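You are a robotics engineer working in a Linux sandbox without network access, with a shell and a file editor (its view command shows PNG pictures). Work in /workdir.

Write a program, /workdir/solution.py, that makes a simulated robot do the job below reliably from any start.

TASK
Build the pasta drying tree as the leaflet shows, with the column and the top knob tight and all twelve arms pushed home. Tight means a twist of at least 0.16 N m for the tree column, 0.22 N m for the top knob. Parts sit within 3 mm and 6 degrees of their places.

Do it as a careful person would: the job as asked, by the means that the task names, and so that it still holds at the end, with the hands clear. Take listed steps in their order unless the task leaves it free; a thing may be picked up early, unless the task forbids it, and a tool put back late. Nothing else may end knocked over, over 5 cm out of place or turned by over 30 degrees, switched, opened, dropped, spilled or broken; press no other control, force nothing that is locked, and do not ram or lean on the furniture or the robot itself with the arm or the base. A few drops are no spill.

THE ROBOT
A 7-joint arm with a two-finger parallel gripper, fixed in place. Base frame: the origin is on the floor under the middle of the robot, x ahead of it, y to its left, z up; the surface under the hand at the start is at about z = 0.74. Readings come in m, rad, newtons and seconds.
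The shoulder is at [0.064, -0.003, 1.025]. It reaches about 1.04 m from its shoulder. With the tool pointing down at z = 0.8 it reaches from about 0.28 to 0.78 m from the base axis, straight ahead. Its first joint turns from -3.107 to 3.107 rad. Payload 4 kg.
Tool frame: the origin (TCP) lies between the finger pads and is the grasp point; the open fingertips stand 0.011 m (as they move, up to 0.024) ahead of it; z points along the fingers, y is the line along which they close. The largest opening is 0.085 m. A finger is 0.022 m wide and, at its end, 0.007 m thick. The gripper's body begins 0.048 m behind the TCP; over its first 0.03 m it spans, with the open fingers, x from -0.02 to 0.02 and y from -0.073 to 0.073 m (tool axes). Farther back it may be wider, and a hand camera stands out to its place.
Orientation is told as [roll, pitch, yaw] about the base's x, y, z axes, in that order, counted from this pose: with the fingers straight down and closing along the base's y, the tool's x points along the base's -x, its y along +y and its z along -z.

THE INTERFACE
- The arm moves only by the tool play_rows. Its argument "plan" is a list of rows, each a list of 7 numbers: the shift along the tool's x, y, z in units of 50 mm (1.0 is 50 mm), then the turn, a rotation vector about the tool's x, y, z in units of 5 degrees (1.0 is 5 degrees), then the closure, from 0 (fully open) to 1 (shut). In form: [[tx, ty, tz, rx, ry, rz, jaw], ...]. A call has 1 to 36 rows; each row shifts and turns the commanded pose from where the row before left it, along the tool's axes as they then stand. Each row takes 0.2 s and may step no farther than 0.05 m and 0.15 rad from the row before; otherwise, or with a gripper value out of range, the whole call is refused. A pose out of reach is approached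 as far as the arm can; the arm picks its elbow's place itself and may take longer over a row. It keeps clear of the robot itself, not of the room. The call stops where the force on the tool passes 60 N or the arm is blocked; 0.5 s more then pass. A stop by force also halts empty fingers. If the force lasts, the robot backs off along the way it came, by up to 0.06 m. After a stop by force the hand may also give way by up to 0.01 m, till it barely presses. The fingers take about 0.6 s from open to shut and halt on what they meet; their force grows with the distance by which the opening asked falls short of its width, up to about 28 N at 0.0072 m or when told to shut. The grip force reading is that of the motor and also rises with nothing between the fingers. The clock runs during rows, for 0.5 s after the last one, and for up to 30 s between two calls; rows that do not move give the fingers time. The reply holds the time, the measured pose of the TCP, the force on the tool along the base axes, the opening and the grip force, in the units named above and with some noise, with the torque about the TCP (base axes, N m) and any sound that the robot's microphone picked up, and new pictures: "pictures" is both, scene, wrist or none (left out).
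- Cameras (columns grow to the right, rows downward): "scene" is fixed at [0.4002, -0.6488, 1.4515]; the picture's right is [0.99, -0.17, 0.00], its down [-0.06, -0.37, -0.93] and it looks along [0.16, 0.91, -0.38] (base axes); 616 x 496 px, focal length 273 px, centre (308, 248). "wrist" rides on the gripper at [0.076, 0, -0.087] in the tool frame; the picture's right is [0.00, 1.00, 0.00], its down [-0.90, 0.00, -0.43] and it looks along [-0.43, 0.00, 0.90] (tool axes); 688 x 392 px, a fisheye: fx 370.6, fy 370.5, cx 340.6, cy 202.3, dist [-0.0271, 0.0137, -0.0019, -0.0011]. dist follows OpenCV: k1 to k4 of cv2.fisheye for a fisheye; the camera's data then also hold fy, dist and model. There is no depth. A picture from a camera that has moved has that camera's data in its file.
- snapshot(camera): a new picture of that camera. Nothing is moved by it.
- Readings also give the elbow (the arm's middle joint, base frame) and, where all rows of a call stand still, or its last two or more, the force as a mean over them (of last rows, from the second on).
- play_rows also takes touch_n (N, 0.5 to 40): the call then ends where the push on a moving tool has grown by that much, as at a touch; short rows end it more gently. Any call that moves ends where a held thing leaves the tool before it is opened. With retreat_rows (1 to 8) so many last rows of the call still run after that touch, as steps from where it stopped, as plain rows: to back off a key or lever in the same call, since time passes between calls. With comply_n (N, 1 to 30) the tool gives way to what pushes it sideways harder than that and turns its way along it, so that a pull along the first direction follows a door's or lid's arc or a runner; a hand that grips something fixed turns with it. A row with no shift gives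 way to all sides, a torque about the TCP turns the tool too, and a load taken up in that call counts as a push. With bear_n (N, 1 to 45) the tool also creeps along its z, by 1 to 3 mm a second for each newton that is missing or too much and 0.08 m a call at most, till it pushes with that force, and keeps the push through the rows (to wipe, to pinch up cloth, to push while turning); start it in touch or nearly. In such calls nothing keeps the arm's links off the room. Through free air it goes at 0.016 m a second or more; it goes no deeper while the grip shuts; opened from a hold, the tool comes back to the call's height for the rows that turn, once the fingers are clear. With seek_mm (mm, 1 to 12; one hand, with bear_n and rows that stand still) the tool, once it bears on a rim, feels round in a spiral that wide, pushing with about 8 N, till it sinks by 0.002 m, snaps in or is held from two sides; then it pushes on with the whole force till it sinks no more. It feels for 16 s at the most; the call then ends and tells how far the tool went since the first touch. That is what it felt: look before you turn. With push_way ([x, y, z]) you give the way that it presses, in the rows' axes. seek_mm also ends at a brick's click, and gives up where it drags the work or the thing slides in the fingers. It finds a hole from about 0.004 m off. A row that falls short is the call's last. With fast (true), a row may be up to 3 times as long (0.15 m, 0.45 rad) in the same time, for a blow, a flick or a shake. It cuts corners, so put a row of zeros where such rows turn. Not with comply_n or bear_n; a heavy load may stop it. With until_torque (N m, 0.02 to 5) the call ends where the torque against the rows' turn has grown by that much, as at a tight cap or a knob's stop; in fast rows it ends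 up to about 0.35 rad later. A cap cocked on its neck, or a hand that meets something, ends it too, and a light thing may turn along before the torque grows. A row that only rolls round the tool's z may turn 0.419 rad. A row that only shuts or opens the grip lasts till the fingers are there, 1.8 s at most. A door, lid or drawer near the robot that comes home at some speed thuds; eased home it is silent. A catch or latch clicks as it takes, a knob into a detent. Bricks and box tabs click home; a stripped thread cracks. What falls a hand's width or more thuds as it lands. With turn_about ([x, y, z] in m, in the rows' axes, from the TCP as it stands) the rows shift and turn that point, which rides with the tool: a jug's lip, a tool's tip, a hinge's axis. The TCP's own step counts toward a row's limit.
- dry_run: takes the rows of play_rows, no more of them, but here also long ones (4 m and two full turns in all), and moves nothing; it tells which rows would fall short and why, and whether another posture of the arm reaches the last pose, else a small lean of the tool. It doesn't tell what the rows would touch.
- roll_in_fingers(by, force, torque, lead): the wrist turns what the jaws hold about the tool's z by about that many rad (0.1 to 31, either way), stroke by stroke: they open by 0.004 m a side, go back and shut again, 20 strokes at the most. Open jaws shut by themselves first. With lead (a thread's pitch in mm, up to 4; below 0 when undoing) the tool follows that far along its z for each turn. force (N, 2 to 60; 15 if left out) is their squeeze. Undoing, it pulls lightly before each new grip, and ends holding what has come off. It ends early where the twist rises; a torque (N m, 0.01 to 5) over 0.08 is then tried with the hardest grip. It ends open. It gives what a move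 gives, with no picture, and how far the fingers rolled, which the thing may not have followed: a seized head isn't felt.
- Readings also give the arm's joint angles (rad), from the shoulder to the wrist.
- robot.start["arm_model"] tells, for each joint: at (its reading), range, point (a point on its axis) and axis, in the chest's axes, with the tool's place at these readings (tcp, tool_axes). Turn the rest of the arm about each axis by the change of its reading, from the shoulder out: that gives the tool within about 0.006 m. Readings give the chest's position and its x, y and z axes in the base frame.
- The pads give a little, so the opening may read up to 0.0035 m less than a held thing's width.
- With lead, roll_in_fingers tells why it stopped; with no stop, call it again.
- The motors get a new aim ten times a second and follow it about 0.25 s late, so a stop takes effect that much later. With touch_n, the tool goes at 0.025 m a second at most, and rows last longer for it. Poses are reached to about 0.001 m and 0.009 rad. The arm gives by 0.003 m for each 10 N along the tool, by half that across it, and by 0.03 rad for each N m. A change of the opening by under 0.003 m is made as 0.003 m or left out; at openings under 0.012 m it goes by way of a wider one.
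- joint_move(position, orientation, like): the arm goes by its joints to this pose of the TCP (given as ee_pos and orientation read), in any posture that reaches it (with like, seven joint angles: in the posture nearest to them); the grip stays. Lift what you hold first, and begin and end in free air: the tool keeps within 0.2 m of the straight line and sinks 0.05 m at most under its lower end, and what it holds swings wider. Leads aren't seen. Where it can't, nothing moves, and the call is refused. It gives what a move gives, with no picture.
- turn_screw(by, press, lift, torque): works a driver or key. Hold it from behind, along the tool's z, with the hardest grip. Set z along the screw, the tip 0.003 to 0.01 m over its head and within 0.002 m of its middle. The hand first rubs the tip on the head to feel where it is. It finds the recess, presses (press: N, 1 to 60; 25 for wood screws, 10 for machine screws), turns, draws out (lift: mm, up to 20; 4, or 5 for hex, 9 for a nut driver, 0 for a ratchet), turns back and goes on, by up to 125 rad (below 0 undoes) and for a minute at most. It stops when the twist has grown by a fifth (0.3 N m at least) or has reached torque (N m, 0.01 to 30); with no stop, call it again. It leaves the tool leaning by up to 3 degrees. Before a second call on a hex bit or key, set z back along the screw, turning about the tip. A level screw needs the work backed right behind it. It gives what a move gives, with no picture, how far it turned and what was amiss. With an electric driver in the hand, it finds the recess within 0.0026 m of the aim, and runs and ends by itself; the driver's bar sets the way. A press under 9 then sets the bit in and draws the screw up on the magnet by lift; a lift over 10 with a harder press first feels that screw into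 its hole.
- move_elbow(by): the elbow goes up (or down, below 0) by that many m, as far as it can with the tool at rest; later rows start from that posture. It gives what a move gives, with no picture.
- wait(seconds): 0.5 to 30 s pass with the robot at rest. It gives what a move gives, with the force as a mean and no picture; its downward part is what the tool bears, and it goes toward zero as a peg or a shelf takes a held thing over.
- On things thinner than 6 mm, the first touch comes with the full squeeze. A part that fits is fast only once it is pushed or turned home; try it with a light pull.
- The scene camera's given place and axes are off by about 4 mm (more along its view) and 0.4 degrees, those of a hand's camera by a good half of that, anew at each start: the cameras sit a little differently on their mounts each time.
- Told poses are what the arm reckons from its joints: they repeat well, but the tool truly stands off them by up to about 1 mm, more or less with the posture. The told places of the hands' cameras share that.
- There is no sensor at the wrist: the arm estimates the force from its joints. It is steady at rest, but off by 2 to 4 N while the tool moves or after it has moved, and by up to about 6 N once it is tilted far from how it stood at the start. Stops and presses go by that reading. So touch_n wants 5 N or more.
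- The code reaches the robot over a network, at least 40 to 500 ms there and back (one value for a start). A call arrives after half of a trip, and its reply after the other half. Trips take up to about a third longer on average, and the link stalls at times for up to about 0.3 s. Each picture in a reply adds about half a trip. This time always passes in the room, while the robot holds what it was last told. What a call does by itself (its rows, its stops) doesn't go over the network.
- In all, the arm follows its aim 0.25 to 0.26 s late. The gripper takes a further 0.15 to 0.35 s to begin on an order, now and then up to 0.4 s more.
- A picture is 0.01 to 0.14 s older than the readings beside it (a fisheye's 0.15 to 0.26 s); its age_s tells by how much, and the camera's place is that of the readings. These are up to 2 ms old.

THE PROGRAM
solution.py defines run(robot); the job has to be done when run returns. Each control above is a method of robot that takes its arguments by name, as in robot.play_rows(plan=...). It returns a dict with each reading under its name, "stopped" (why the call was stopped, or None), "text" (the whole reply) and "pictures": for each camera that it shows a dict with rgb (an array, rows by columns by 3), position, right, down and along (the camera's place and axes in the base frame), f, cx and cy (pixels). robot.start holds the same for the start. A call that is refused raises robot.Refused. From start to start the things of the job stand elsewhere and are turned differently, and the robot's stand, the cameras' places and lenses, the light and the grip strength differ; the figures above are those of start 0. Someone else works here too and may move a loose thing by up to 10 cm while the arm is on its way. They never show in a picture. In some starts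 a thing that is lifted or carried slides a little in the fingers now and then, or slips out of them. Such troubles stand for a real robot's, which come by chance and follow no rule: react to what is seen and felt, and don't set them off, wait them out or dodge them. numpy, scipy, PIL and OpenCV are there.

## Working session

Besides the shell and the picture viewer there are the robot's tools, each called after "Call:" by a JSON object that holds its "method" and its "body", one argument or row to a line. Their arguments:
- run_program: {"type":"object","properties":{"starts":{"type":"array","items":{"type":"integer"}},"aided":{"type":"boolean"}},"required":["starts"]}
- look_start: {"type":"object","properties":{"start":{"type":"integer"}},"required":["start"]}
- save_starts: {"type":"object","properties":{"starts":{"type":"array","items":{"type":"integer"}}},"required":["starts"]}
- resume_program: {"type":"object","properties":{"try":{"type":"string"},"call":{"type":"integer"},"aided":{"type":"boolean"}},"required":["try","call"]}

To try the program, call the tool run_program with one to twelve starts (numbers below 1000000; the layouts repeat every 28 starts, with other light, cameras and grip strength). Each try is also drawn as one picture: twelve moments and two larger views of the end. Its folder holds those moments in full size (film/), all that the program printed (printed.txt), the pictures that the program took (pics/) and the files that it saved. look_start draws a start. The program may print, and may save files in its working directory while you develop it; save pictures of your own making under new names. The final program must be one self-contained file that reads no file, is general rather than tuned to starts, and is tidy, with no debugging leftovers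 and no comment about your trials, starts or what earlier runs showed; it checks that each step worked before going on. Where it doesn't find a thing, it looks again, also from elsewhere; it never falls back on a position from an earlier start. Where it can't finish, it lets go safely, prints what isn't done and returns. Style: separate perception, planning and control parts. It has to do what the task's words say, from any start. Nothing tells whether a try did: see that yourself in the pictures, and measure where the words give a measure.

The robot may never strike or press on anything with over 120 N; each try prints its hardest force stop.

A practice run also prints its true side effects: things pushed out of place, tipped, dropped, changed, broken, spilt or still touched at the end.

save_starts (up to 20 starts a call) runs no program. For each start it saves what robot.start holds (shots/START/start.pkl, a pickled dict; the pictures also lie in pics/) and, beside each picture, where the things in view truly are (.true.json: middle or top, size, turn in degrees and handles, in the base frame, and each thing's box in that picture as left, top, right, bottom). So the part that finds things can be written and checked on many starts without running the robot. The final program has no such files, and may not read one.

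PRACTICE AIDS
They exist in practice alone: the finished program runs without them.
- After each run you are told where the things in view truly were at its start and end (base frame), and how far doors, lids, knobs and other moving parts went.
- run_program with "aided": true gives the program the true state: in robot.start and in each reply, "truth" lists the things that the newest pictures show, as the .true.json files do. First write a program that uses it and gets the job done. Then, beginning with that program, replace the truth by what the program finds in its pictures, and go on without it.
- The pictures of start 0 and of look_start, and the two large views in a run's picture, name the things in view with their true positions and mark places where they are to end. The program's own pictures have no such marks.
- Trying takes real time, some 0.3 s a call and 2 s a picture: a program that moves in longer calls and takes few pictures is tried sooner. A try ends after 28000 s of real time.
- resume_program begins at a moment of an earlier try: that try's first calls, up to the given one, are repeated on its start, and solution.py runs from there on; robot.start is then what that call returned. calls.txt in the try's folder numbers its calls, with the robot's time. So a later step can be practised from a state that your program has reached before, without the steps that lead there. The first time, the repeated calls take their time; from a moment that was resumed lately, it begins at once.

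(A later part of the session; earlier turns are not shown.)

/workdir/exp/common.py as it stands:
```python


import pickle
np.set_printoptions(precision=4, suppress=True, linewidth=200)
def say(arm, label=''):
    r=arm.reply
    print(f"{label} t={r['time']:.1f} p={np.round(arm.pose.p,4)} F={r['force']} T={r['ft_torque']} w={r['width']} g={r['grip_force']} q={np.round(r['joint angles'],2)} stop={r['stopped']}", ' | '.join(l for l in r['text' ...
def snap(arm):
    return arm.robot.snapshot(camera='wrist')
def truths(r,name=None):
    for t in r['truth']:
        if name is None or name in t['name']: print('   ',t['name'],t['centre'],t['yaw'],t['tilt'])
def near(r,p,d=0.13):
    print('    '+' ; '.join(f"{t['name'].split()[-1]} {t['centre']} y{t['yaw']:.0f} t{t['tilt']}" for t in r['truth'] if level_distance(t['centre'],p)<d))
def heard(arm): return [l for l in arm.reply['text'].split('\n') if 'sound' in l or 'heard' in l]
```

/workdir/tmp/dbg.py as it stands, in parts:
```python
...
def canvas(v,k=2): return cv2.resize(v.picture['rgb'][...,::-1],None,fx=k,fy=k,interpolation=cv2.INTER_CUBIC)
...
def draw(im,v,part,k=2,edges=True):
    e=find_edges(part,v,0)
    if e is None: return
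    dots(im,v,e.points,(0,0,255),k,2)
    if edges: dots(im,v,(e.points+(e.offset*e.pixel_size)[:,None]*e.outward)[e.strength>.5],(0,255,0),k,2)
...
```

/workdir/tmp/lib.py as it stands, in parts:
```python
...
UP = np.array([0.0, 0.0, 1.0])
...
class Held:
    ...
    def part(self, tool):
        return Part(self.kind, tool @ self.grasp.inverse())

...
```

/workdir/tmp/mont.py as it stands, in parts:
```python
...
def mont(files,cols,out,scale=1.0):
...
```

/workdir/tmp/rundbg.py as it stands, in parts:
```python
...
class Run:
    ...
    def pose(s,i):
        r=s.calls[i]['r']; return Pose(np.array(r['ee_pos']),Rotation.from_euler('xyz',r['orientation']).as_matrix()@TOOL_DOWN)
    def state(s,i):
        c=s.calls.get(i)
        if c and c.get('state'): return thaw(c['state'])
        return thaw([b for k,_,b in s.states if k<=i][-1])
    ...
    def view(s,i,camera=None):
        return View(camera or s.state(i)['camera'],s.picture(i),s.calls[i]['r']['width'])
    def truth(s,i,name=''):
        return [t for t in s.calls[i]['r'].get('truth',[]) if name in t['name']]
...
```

View /workdir/tmp/a.png

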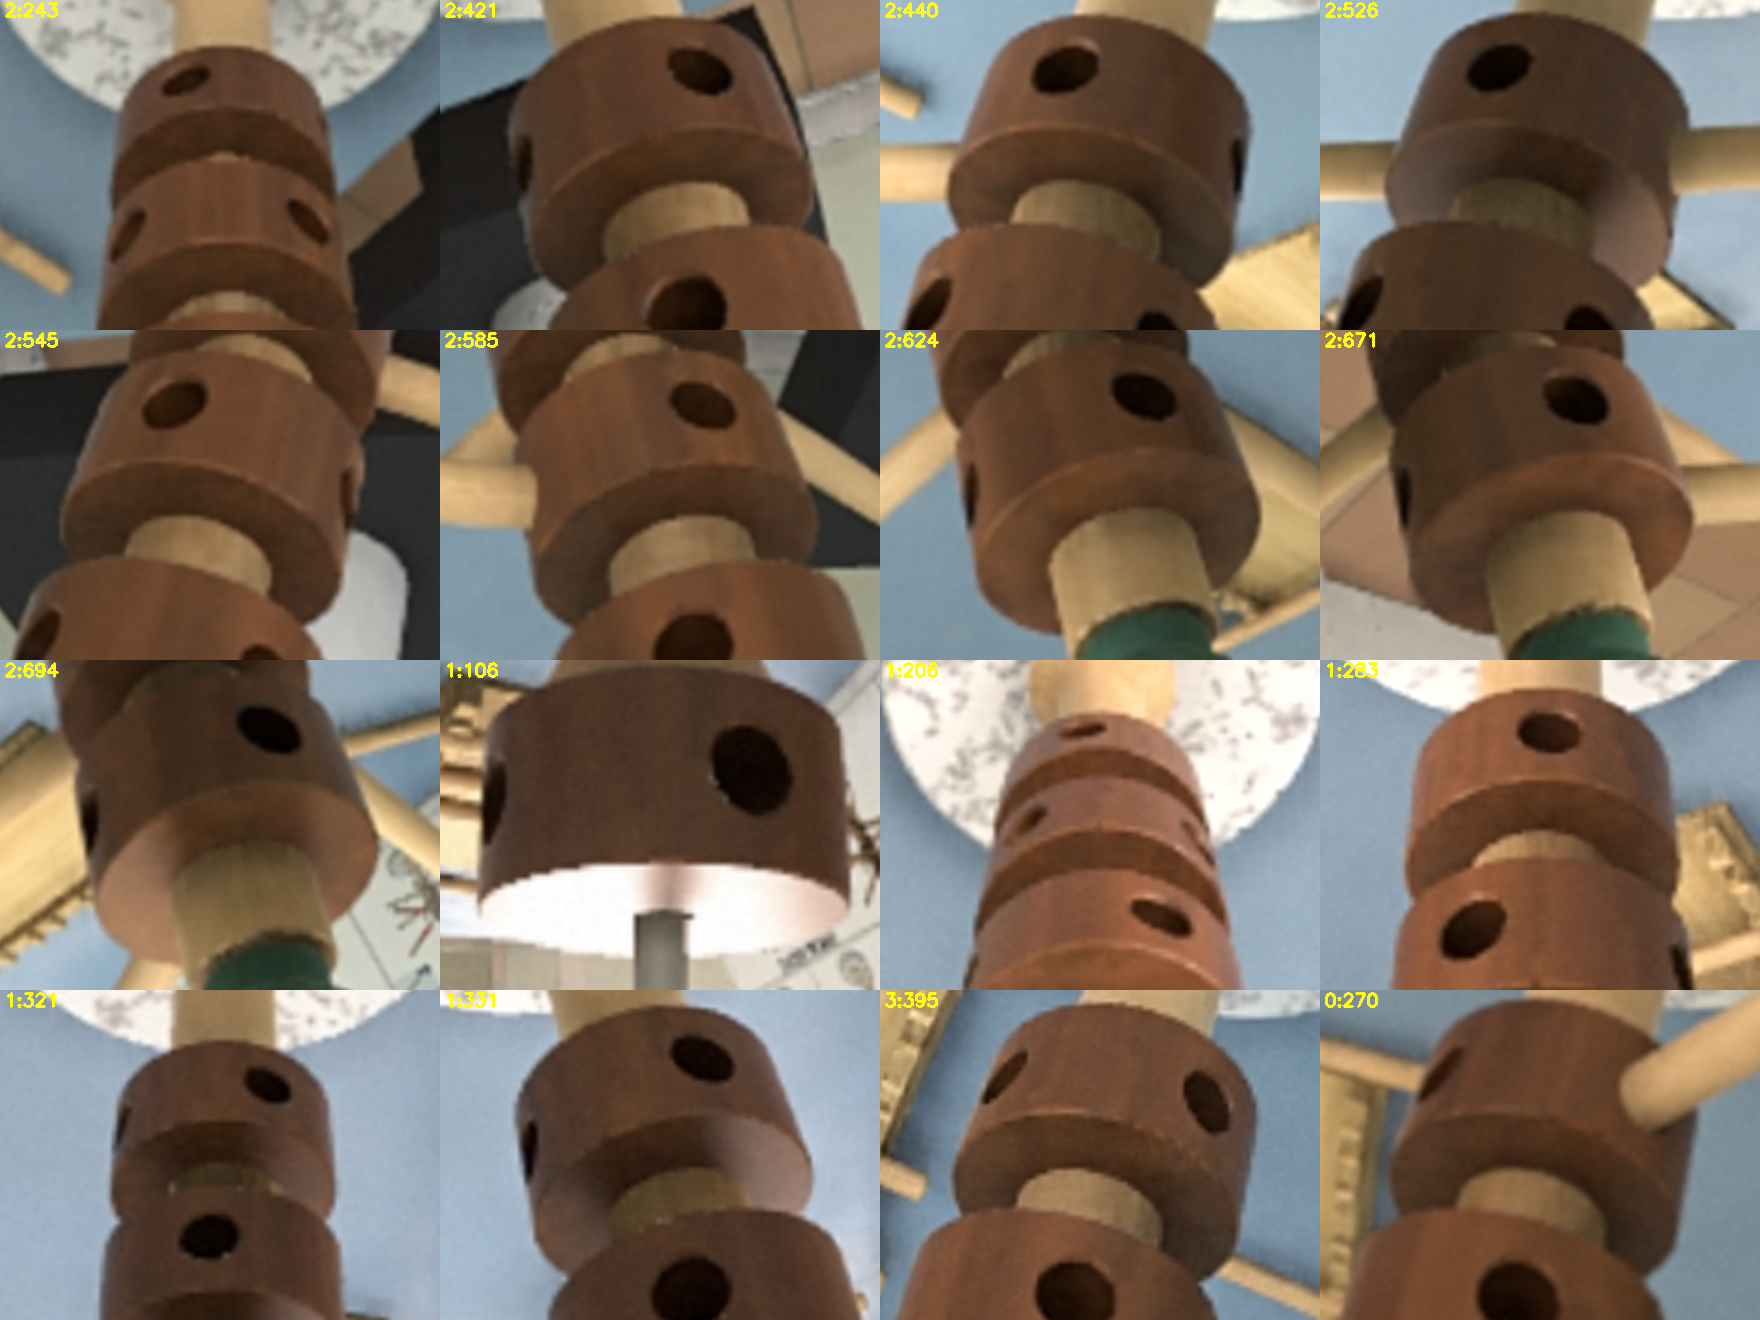

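```bash
cd /workdir && cat > tmp/t_ins.py <<'EOF'
import sys; sys.path.insert(0,'/workdir/tmp')
from rundbg import *
r=Run(sys.argv[1]); ax=np.array(eval(sys.argv[2]))
for a,b in eval(sys.argv[3]):
    st=r.state(a); h=st['held']; print('--',a)
    for i in range(a+1,b):
        c=r.calls[i]; p=h.part(r.pose(i)); way=p.pose.axis; d=p.pose.p-ax; lat=np.cross(UP,way); F=np.array(c['r']['force'])
        print(i,c['rows'],'s %.1f lat %.1f z %.1f'%(d[:2]@way[:2]*1e3,d[:2]@lat[:2]*1e3,p.pose.p[2]*1e3),'F %.1f %.1f %.1f'%(F@way,F@lat,F[2]),'T',np.round([np.array(c['r']['ft_torque'])@v for v in (way,lat,UP)],2),c['r']['width'],'thud' in c['r']['text'])
EOF
python3 tmp/t_ins.py 041_start2 "[0.357,-0.083,0]" "[(624,636),(671,683),(585,596)]"; python3 - <<'EOF'
import sys; sys.path.insert(0,'/workdir/tmp')
from rundbg import *
r=Run('041_start2')
for i in (665,671,683): print(i,[(t['name'][-4:],t['centre'],t['yaw'],t['tilt']) for t in r.truth(i) if t['centre'][2]>0.98 or 'base' in t['name'] or t['centre'][2]<0.8])
st=r.state(671); v=r.view(671); im=canvas(v,2); draw(im,v,st['held'].part(r.pose(671)))
st=r.state(646); v=r.view(646); im2=canvas(v,2); draw(im2,v,st['held'].part(r.pose(646)))
mont([im[:,400:1000],im2[:,400:1000]],2,'/workdir/tmp/a.png',1)
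EOF
```

```text
-- 624
625 10 s 37.6 lat -0.5 z 993.9 F -1.0 -0.8 0.2 T [ 0.12 -0.24 -0.23] 0.0119 False
626 2 s 30.6 lat -0.3 z 993.5 F -1.2 -1.4 1.0 T [ 0.4  -0.25 -0.23] 0.0119 False
627 7 s 21.9 lat 1.6 z 993.5 F 4.5 -0.0 1.8 T [ 0.08 -0.1  -0.25] 0.0119 False
628 4 s 13.1 lat 1.7 z 993.5 F 4.5 -0.3 -0.7 T [ 0.16 -0.04 -0.43] 0.0119 False
629 5 s 6.3 lat 2.7 z 994.4 F 4.3 -1.8 1.0 T [ 0.41 -0.11 -0.27] 0.0115 False
630 3 s 4.0 lat 2.1 z 993.7 F 4.9 -1.1 1.7 T [ 0.38 -0.05 -0.31] 0.0115 False
631 2 s 1.9 lat 1.7 z 993.4 F 5.0 -1.5 1.4 T [ 0.51  0.04 -0.29] 0.0115 False
632 3 s -1.8 lat 2.2 z 993.8 F 4.3 -0.2 0.2 T [ 0.22  0.05 -0.42] 0.0115 False
633 2 s -1.8 lat 2.2 z 993.7 F 4.2 -0.2 0.2 T [ 0.24  0.03 -0.41] 0.0115 False
634 1 s -2.1 lat 2.2 z 993.1 F -0.8 -0.0 0.1 T [ 0.14 -0.17 -0.18] 0.0263 True
635 6 s 4.7 lat 1.3 z 1043.6 F -0.2 0.2 1.2 T [ 0.05 -0.01 -0.43] 0.0263 False
-- 671
672 9 s 40.0 lat -0.4 z 993.9 F 1.1 0.9 -1.3 T [-0.16  0.17 -0.31] 0.0115 False
673 2 s 32.7 lat -0.3 z 993.5 F 1.8 0.8 0.1 T [-0.05  0.2  -0.34] 0.0115 False
674 7 s 25.5 lat -0.3 z 995.1 F 8.0 1.2 1.6 T [-0.18  0.17 -0.07] 0.0115 False
675 3 s 32.1 lat 0.2 z 994.1 F 1.1 0.7 0.1 T [-0.05  0.06 -0.23] 0.0115 False
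676 2 s 32.2 lat -2.4 z 994.5 F 1.7 0.9 0.0 T [-0.23  0.2  -0.19] 0.0115 False
677 6 s 22.2 lat -2.6 z 993.9 F 1.7 0.5 -0.2 T [-0.23  0.17 -0.16] 0.0115 False
678 4 s 13.5 lat -2.9 z 993.7 F 1.1 0.3 0.3 T [ 0.06  0.01 -0.06] 0.0115 False
679 5 s 10.0 lat -2.7 z 995.2 F 7.1 1.2 0.7 T [-0.09 -0.12 -0.1 ] 0.0115 False
680 2 s 13.0 lat -3.1 z 994.1 F 5.6 0.9 0.2 T [-0.14 -0.39 -0.16] 0.0115 False
681 1 s 13.3 lat -3.1 z 994.1 F -0.8 1.3 -0.3 T [-0.08 -0.34 -0.19] 0.0256 True
682 6 s 8.8 lat -3.1 z 1044.3 F 1.0 0.3 0.1 T [-0.12 -0.05 -0.34] 0.0256 False
-- 585
586 10 s 39.6 lat 1.5 z 945.7 F -1.3 0.5 0.5 T [-0.08 -0.22 -0.2 ] 0.0115 False
587 2 s 32.8 lat 0.3 z 945.5 F -1.4 0.8 0.4 T [-0.11 -0.25 -0.16] 0.0115 False
588 7 s 24.2 lat 0.3 z 946.0 F 2.8 -1.3 -0.7 T [-0.09 -0.12  0.03] 0.0115 False
589 4 s 13.7 lat 0.3 z 946.5 F 0.5 -1.5 0.3 T [-0.12 -0.1   0.01] 0.0115 False
590 5 s 7.5 lat 0.4 z 946.3 F 0.9 -0.9 -0.5 T [-0.19 -0.15 -0.01] 0.0115 False
591 3 s 7.3 lat 0.6 z 946.3 F 5.1 -1.4 0.0 T [-0.12 -0.23  0.01] 0.0115 False
592 2 s 7.6 lat 0.7 z 946.2 F 3.9 -0.9 0.5 T [-0.12 -0.12 -0.06] 0.0115 False
593 1 s 7.5 lat 0.5 z 946.3 F -0.3 0.2 0.6 T [ 0.02 -0.13 -0.17] 0.0263 False
594 6 s 6.6 lat 0.5 z 996.2 F -1.7 0.4 0.8 T [ 0.09 -0.35 -0.29] 0.0263 False
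595 1 s 6.6 lat 0.4 z 995.9 F -1.8 0.4 0.8 T [ 0.12 -0.35 -0.33] 0.0263 False
665 [('base', [0.357, -0.083, 0.759], 104.0, 0), (' hub', [0.357, -0.082, 0.994], 28.0, 0), ('acer', [0.357, -0.083, 1.018], -14.0, 0), (' arm', [0.386, 0.292, 0.746], 87.0, 0), (' arm', [0.399, -0.161, 0.989], 118.0, 15), (' arm', [0.013, -0.229, 0.052], 85.0, 45)]
671 [('base', [0.357, -0.083, 0.759], 104.0, 0), (' hub', [0.357, -0.082, 0.994], 28.0, 0), ('acer', [0.357, -0.083, 1.018], -14.0, 0), (' arm', [0.386, 0.292, 0.746], 87.0, 0), (' arm', [0.399, -0.161, 0.989], 118.0, 15), (' arm', [0.013, -0.229, 0.052], 85.0, 45)]
683 [('base', [0.357, -0.083, 0.759], 104.0, 0), (' hub', [0.357, -0.083, 0.994], 28.0, 0), ('acer', [0.357, -0.083, 1.018], -14.0, 0), (' arm', [0.386, 0.292, 0.746], 87.0, 0), (' arm', [0.399, -0.161, 0.989], 118.0, 15), (' arm', [0.013, -0.229, 0.052], 85.0, 45)]
```

View /workdir/tmp/a.png

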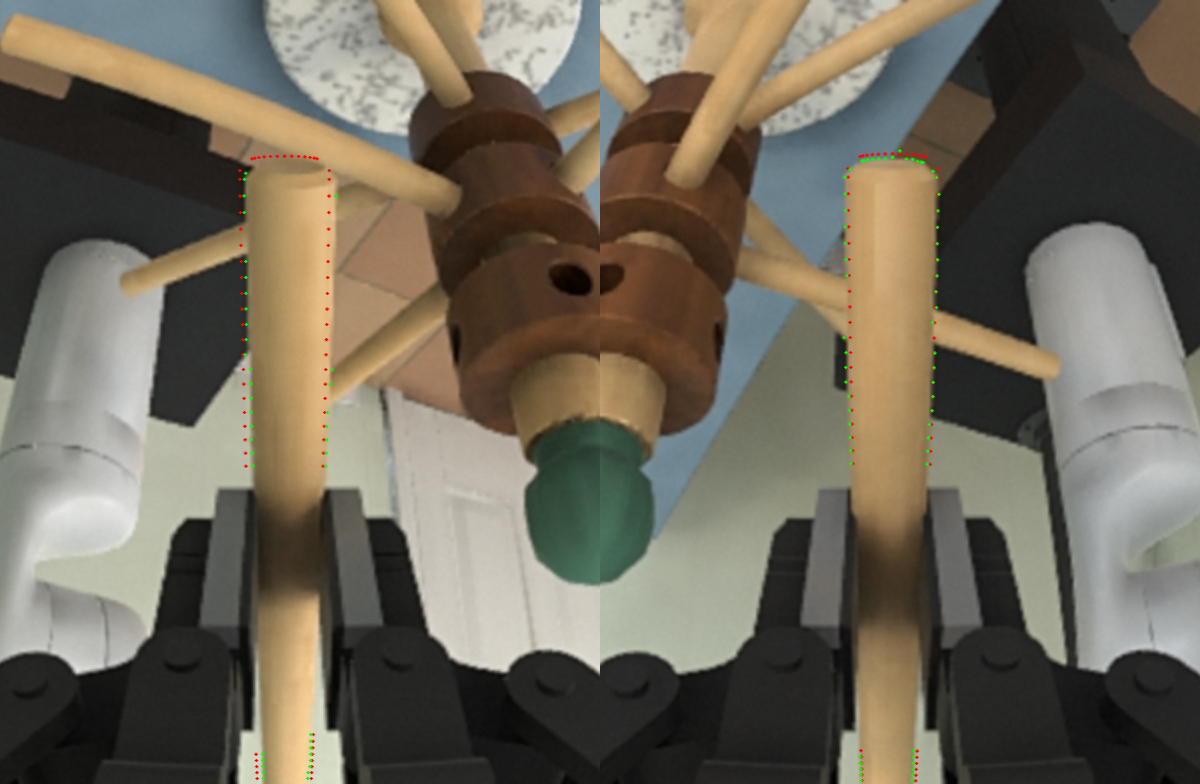

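```bash
cd /workdir && ls && wc -l src/* && cat build.sh && cat src/00_head.py src/10_geometry.py
```

```text
build.sh
exp
pics
runs
shots
solution.py
src
start0
tmp
   83 src/00_head.py
  221 src/10_geometry.py
  294 src/20_views.py
  261 src/30_finding.py
  161 src/40_planning.py
  251 src/50_grasps.py
  129 src/60_control.py
  189 src/70_looking.py
  218 src/80_hands.py
  170 src/90_job.py
 1977 total
#!/bin/bash
# usage: build.sh [debug|final|experiment.py]
cd /workdir
case "$1" in
 final) cat src/[0-9]*.py | python3 tmp/strip.py > solution.py;;
 debug|"") cat src/[0-9]*.py exp/trace.py > solution.py;;
 *) cat src/[0-9]*.py exp/common.py "$@" exp/trace.py > solution.py;;
esac
python3 -c "import ast;ast.parse(open('/workdir/solution.py').read())"
(cat src/[0-9]*.py; echo; echo "def trace(*a): print(*[np.round(v,4) if isinstance(v,(float,np.ndarray)) else v for v in a])") > tmp/lib.py
"""Builds the pasta drying tree of the leaflet.

Order of the leaflet: column on the marble base; three times a hub and a spacer, each hub
turned 30 degrees further anticlockwise; the top knob; four arms per hub, from the bottom up.

Parts of this file: dimensions, geometry, perception, planning, control, the job.
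All lengths are in metres, angles in radians, and places in the robot's base frame.
"""
import contextlib
import copy
import functools
import itertools
from dataclasses import dataclass, field, replace

import cv2
import numpy as np
from scipy import ndimage
from scipy.spatial.transform import Rotation

# ======================================================================================
# Dimensions
# ======================================================================================


@dataclass(frozen=True)
class Kind:
    """A kind of part. All are round about their own z axis, which starts at their foot."""
    name: str
    colour: str
    profile: tuple          # (height, radius) along the outline of the coloured portion
    blocks: tuple           # (from, to, radius) of the cylinders that enclose the whole part
    grip_width: float = 0.0
    reversible: bool = False

    @property
    def length(self):
        return self.blocks[-1][1]

    @property
    def radius(self):
        return max(block[2] for block in self.blocks)


BASE = Kind("base", "white", ((0.021, 0.085), (0.024, 0.082)), ((0, 0.024, 0.085), (0.024, 0.038, 0.005)))
COLUMN = Kind("column", "wood",
              ((0, 0.026), (0.008, 0.026), (0.022, 0.015), (0.108, 0.015), (0.116, 0.02), (0.12, 0.02)),
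              ((0, 0.02, 0.026), (0.02, 0.11, 0.015), (0.11, 0.12, 0.02), (0.12, 0.28, 0.004)), 0.030)
ROD = Kind("rod", "usable", ((0, 0.004), (0.16, 0.004)), ((0, 0.16, 0.004),), 0.008)
HUB = Kind("hub", "brown", ((0, 0.028), (0.028, 0.028)), ((0, 0.028, 0.028),), 0.056, True)
SPACER = Kind("spacer", "wood", ((0, 0.014), (0.02, 0.014)), ((0, 0.02, 0.014),), 0.028, True)
KNOB = Kind("knob", "green",
            ((0, 0.012), (0.008, 0.012), (0.012, 0.0154), (0.018, 0.0175), (0.024, 0.0175), (0.030, 0.0154),
             (0.035, 0.011), (0.039, 0.003)), ((0, 0.039, 0.018),), 0.034)
ARM = Kind("arm", "wood", ((0, 0.0045), (0.0015, 0.006), (0.1585, 0.006), (0.16, 0.0045)),
           ((0, 0.16, 0.006),), 0.012, True)

KIT = {COLUMN: 1, HUB: 3, SPACER: 3, KNOB: 1, ARM: 12}

TABLE_Z = 0.74
BASE_HEIGHT, STUD_HEIGHT, SHOULDER_HEIGHT = 0.024, 0.014, 0.12
HOLE_RADIUS, HOLE_BOTTOM = 0.0066, 0.010
KNOB_CENTRE, THREAD_PITCH, FREE_DROP = 0.021, 0.00125, 0.0085
HUB_STAGGER, ARM_DROOP = np.radians(30), np.radians(3.5)
COLUMN_TORQUE, KNOB_TORQUE = 0.16, 0.22
RACK_LENGTH, RACK_WIDTH, RACK_HEIGHT, RACK_FLOOR, RAIL_OFFSET = 0.26, 0.12, 0.022, 0.006, 0.052
LEAFLET_WIDTH, LEAFLET_HEIGHT, LEAFLET_LEAN = 0.42, 0.30, 0.33

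MAX_OPENING, PAD_WIDTH = 0.0853, 0.022
CAMERA_PLACE = np.array([0.076, 0.0, -0.087])

UP = np.array([0.0, 0.0, 1.0])
TOOL_DOWN = np.diag([-1.0, 1.0, -1.0])
FELL_SHORT = "it fell short"


class Trouble(Exception):
    """A step did not work; the message says what was seen or felt."""


class NoWay(Trouble):
    """A pose cannot be reached."""


# ======================================================================================
# Geometry
# ======================================================================================

def unit(v):
    v = np.asarray(v, float)
    return v / np.maximum(np.linalg.norm(v, axis=-1, keepdims=True), 1e-12)


def dot(a, b):
    return np.sum(a * b, axis=-1)


def ramp(x, low, high):
    """0 up to low and 1 from high on; high may be the smaller one."""
    return np.clip((x - low) / (high - low), 0, 1)


def wrap(angle, period=2 * np.pi):
    return (np.asarray(angle) + period / 2) % period - period / 2


def heading(angle):
    """Level unit vector(s) at this angle from the x axis."""
    angle = np.asarray(angle, float)
    return np.stack([np.cos(angle), np.sin(angle), np.zeros_like(angle)], -1)


def bearing(v):
    return np.arctan2(v[..., 1], v[..., 0])


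def at_height(point, z):
    return np.array([point[0], point[1], z], float)


def level_distance(a, b):
    return np.hypot(a[..., 0] - b[..., 0], a[..., 1] - b[..., 1])


def about(axis, angle):
    """Rotation matrix, or stack of them, about the coordinate axis 0, 1 or 2."""
    angle = np.asarray(angle, float)
    i, j = (axis + 1) % 3, (axis + 2) % 3
    m = np.zeros(angle.shape + (3, 3))
    m[..., axis, axis] = 1.0
    m[..., i, i] = m[..., j, j] = np.cos(angle)
    m[..., j, i] = np.sin(angle)
    m[..., i, j] = -np.sin(angle)
    return m


def turn_matrix(rotvec):
    return Rotation.from_rotvec(rotvec).as_matrix()


def turn_vector(matrix):
    return Rotation.from_matrix(matrix).as_rotvec()


def axes_along(direction):
    """Axes whose z is this direction and whose y is level."""
    return about(2, bearing(direction)) @ about(1, np.arccos(np.clip(unit(direction)[2], -1, 1)))


def tool_axes(camera_side, lean=0.0):
    """Axes of the downward tool with the hand camera towards the bearing camera_side.

    A positive lean moves the wrist to the camera's side.
    """
    return about(2, camera_side) @ about(1, lean) @ about(0, np.pi)


@dataclass
class Pose:
    """A place and axes (columns); both may be stacks."""
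    p: np.ndarray
    R: np.ndarray

    def __matmul__(self, other):
        return Pose(self.p + (self.R @ other.p[..., None])[..., 0], self.R @ other.R)

    def __getitem__(self, index):
        return Pose(self.p[index], self.R[index])

    def inverse(self):
        back = np.swapaxes(self.R, -1, -2)
        return Pose(-(back @ self.p[..., None])[..., 0], back)

    @property
    def axis(self):
        return self.R[..., 2]

    def world(self, local):
        return self.p + np.asarray(local) @ self.R.T

    def local(self, point):
        return (np.asarray(point) - self.p) @ self.R

    def shifted(self, by):
        return Pose(self.p + by, self.R)

    def advanced(self, distance):
        """Shifted along its own z."""
        return self.shifted(distance * self.axis)

    def turned(self, centre, rotvec):
        m = turn_matrix(rotvec)
        return Pose(centre + m @ (self.p - centre), m @ self.R)

    def towards(self, other, fraction):
        step = turn_vector(other.R @ self.R.T)
        return Pose(self.p + fraction * (other.p - self.p), turn_matrix(fraction * step) @ self.R)

    def gap(self, other):
        return (float(np.linalg.norm(other.p - self.p)),
                float(np.linalg.norm(turn_vector(other.R @ self.R.T))))


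def upright(place, yaw=0.0):
    return Pose(np.asarray(place, float), about(2, yaw))


def spin(angle):
    """The pure turn(s) about z."""
    return Pose(np.zeros(np.shape(angle) + (3,)), about(2, angle))


def stack(poses):
    return Pose(np.array([s.p for s in poses]), np.array([s.R for s in poses]))


def holding(local, point, R):
    """The pose with axes R that brings its point local to point."""
    return Pose(np.asarray(point) - R @ np.asarray(local), R)


def cylinder_distance(local, low, high, radius):
    radial = np.hypot(local[..., 0], local[..., 1]) - radius
    axial = np.abs(local[..., 2] - (low + high) / 2) - (high - low) / 2
    return np.hypot(np.maximum(radial, 0), np.maximum(axial, 0)) + np.minimum(np.maximum(radial, axial), 0)


@dataclass(eq=False)
class Part:
    """A part with the pose of its foot; support is the share of its outline that was seen."""
    kind: Kind
    pose: Pose
    support: float = 0.0

    @property
    def middle(self):
        return self.pose.advanced(self.kind.length / 2).p

    @property
    def standing(self):
        return self.pose.axis[2] > 0.9

    def reversed(self):
        return self.pose @ Pose(self.kind.length * UP, about(0, np.pi))

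    def distance(self, pts):
        local = self.pose.local(pts)
        return np.min([cylinder_distance(local, *block) for block in self.kind.blocks], axis=0)

    def hulls(self):
        """Sets of points whose convex hulls enclose the part."""
        round_ = heading(np.linspace(0, 2 * np.pi, 12, endpoint=False))
        return [self.pose.world(np.vstack([(radius + 0.003) * round_ + z * UP for z in np.linspace(low, high, 4)]))
                for low, high, radius in self.kind.blocks]

    def spheres(self):
        """Rows of (x, y, z, radius) that enclose the part."""
        rows = []
        for low, high, radius in self.kind.blocks:
            inset = min(radius, high - low) / 2
            heights = np.linspace(low + inset, high - inset, int((high - low) / max(radius, 0.008) / 1.5) + 1)
            rows += [(*self.pose.advanced(z).p, radius) for z in heights]
        return np.array(rows)


def stacked(parts):
    """One part with the outline of these parts, which stand one on the other."""
    foot = parts[0].pose.p
    profile = [(z + part.pose.p[2] - foot[2], radius) for part in parts for z, radius in part.kind.profile]
    profile = tuple((z + 1e-5 * i, radius) for i, (z, radius) in enumerate(profile))
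    return Part(Kind("tree", "timber", profile, ((0, profile[-1][0], HUB.radius),)), upright(foot))


@dataclass(eq=False)
class Box:
    pose: Pose
    half: np.ndarray

    def distance(self, pts):
        d = np.abs(self.pose.local(pts)) - self.half
        return np.linalg.norm(np.maximum(d, 0), axis=-1) + np.minimum(d.max(-1), 0)

    def hulls(self):
        return [self.pose.world(self.half * list(itertools.product(np.linspace(-1, 1, 5), repeat=3)))]

    def covers(self, pts, margin=0.0):
        """Whether the points lie over or under this upright box, widened by the margin."""
        return np.all(np.abs(self.pose.local(pts)[..., :2]) < self.half[:2] + margin, axis=-1)


@dataclass(eq=False)
class Wall:
    """Everything behind a plane."""
    point: np.ndarray
    normal: np.ndarray

    def distance(self, pts):
        return (pts - self.point) @ self.normal


def fingertip_reach(opening):
    """How far the fingertips stand ahead of the TCP; the fingers swing on 57.5 mm links."""
    return float(np.sqrt(0.0575 ** 2 - (opening / 2 - 0.0057) ** 2)) - 0.033
```

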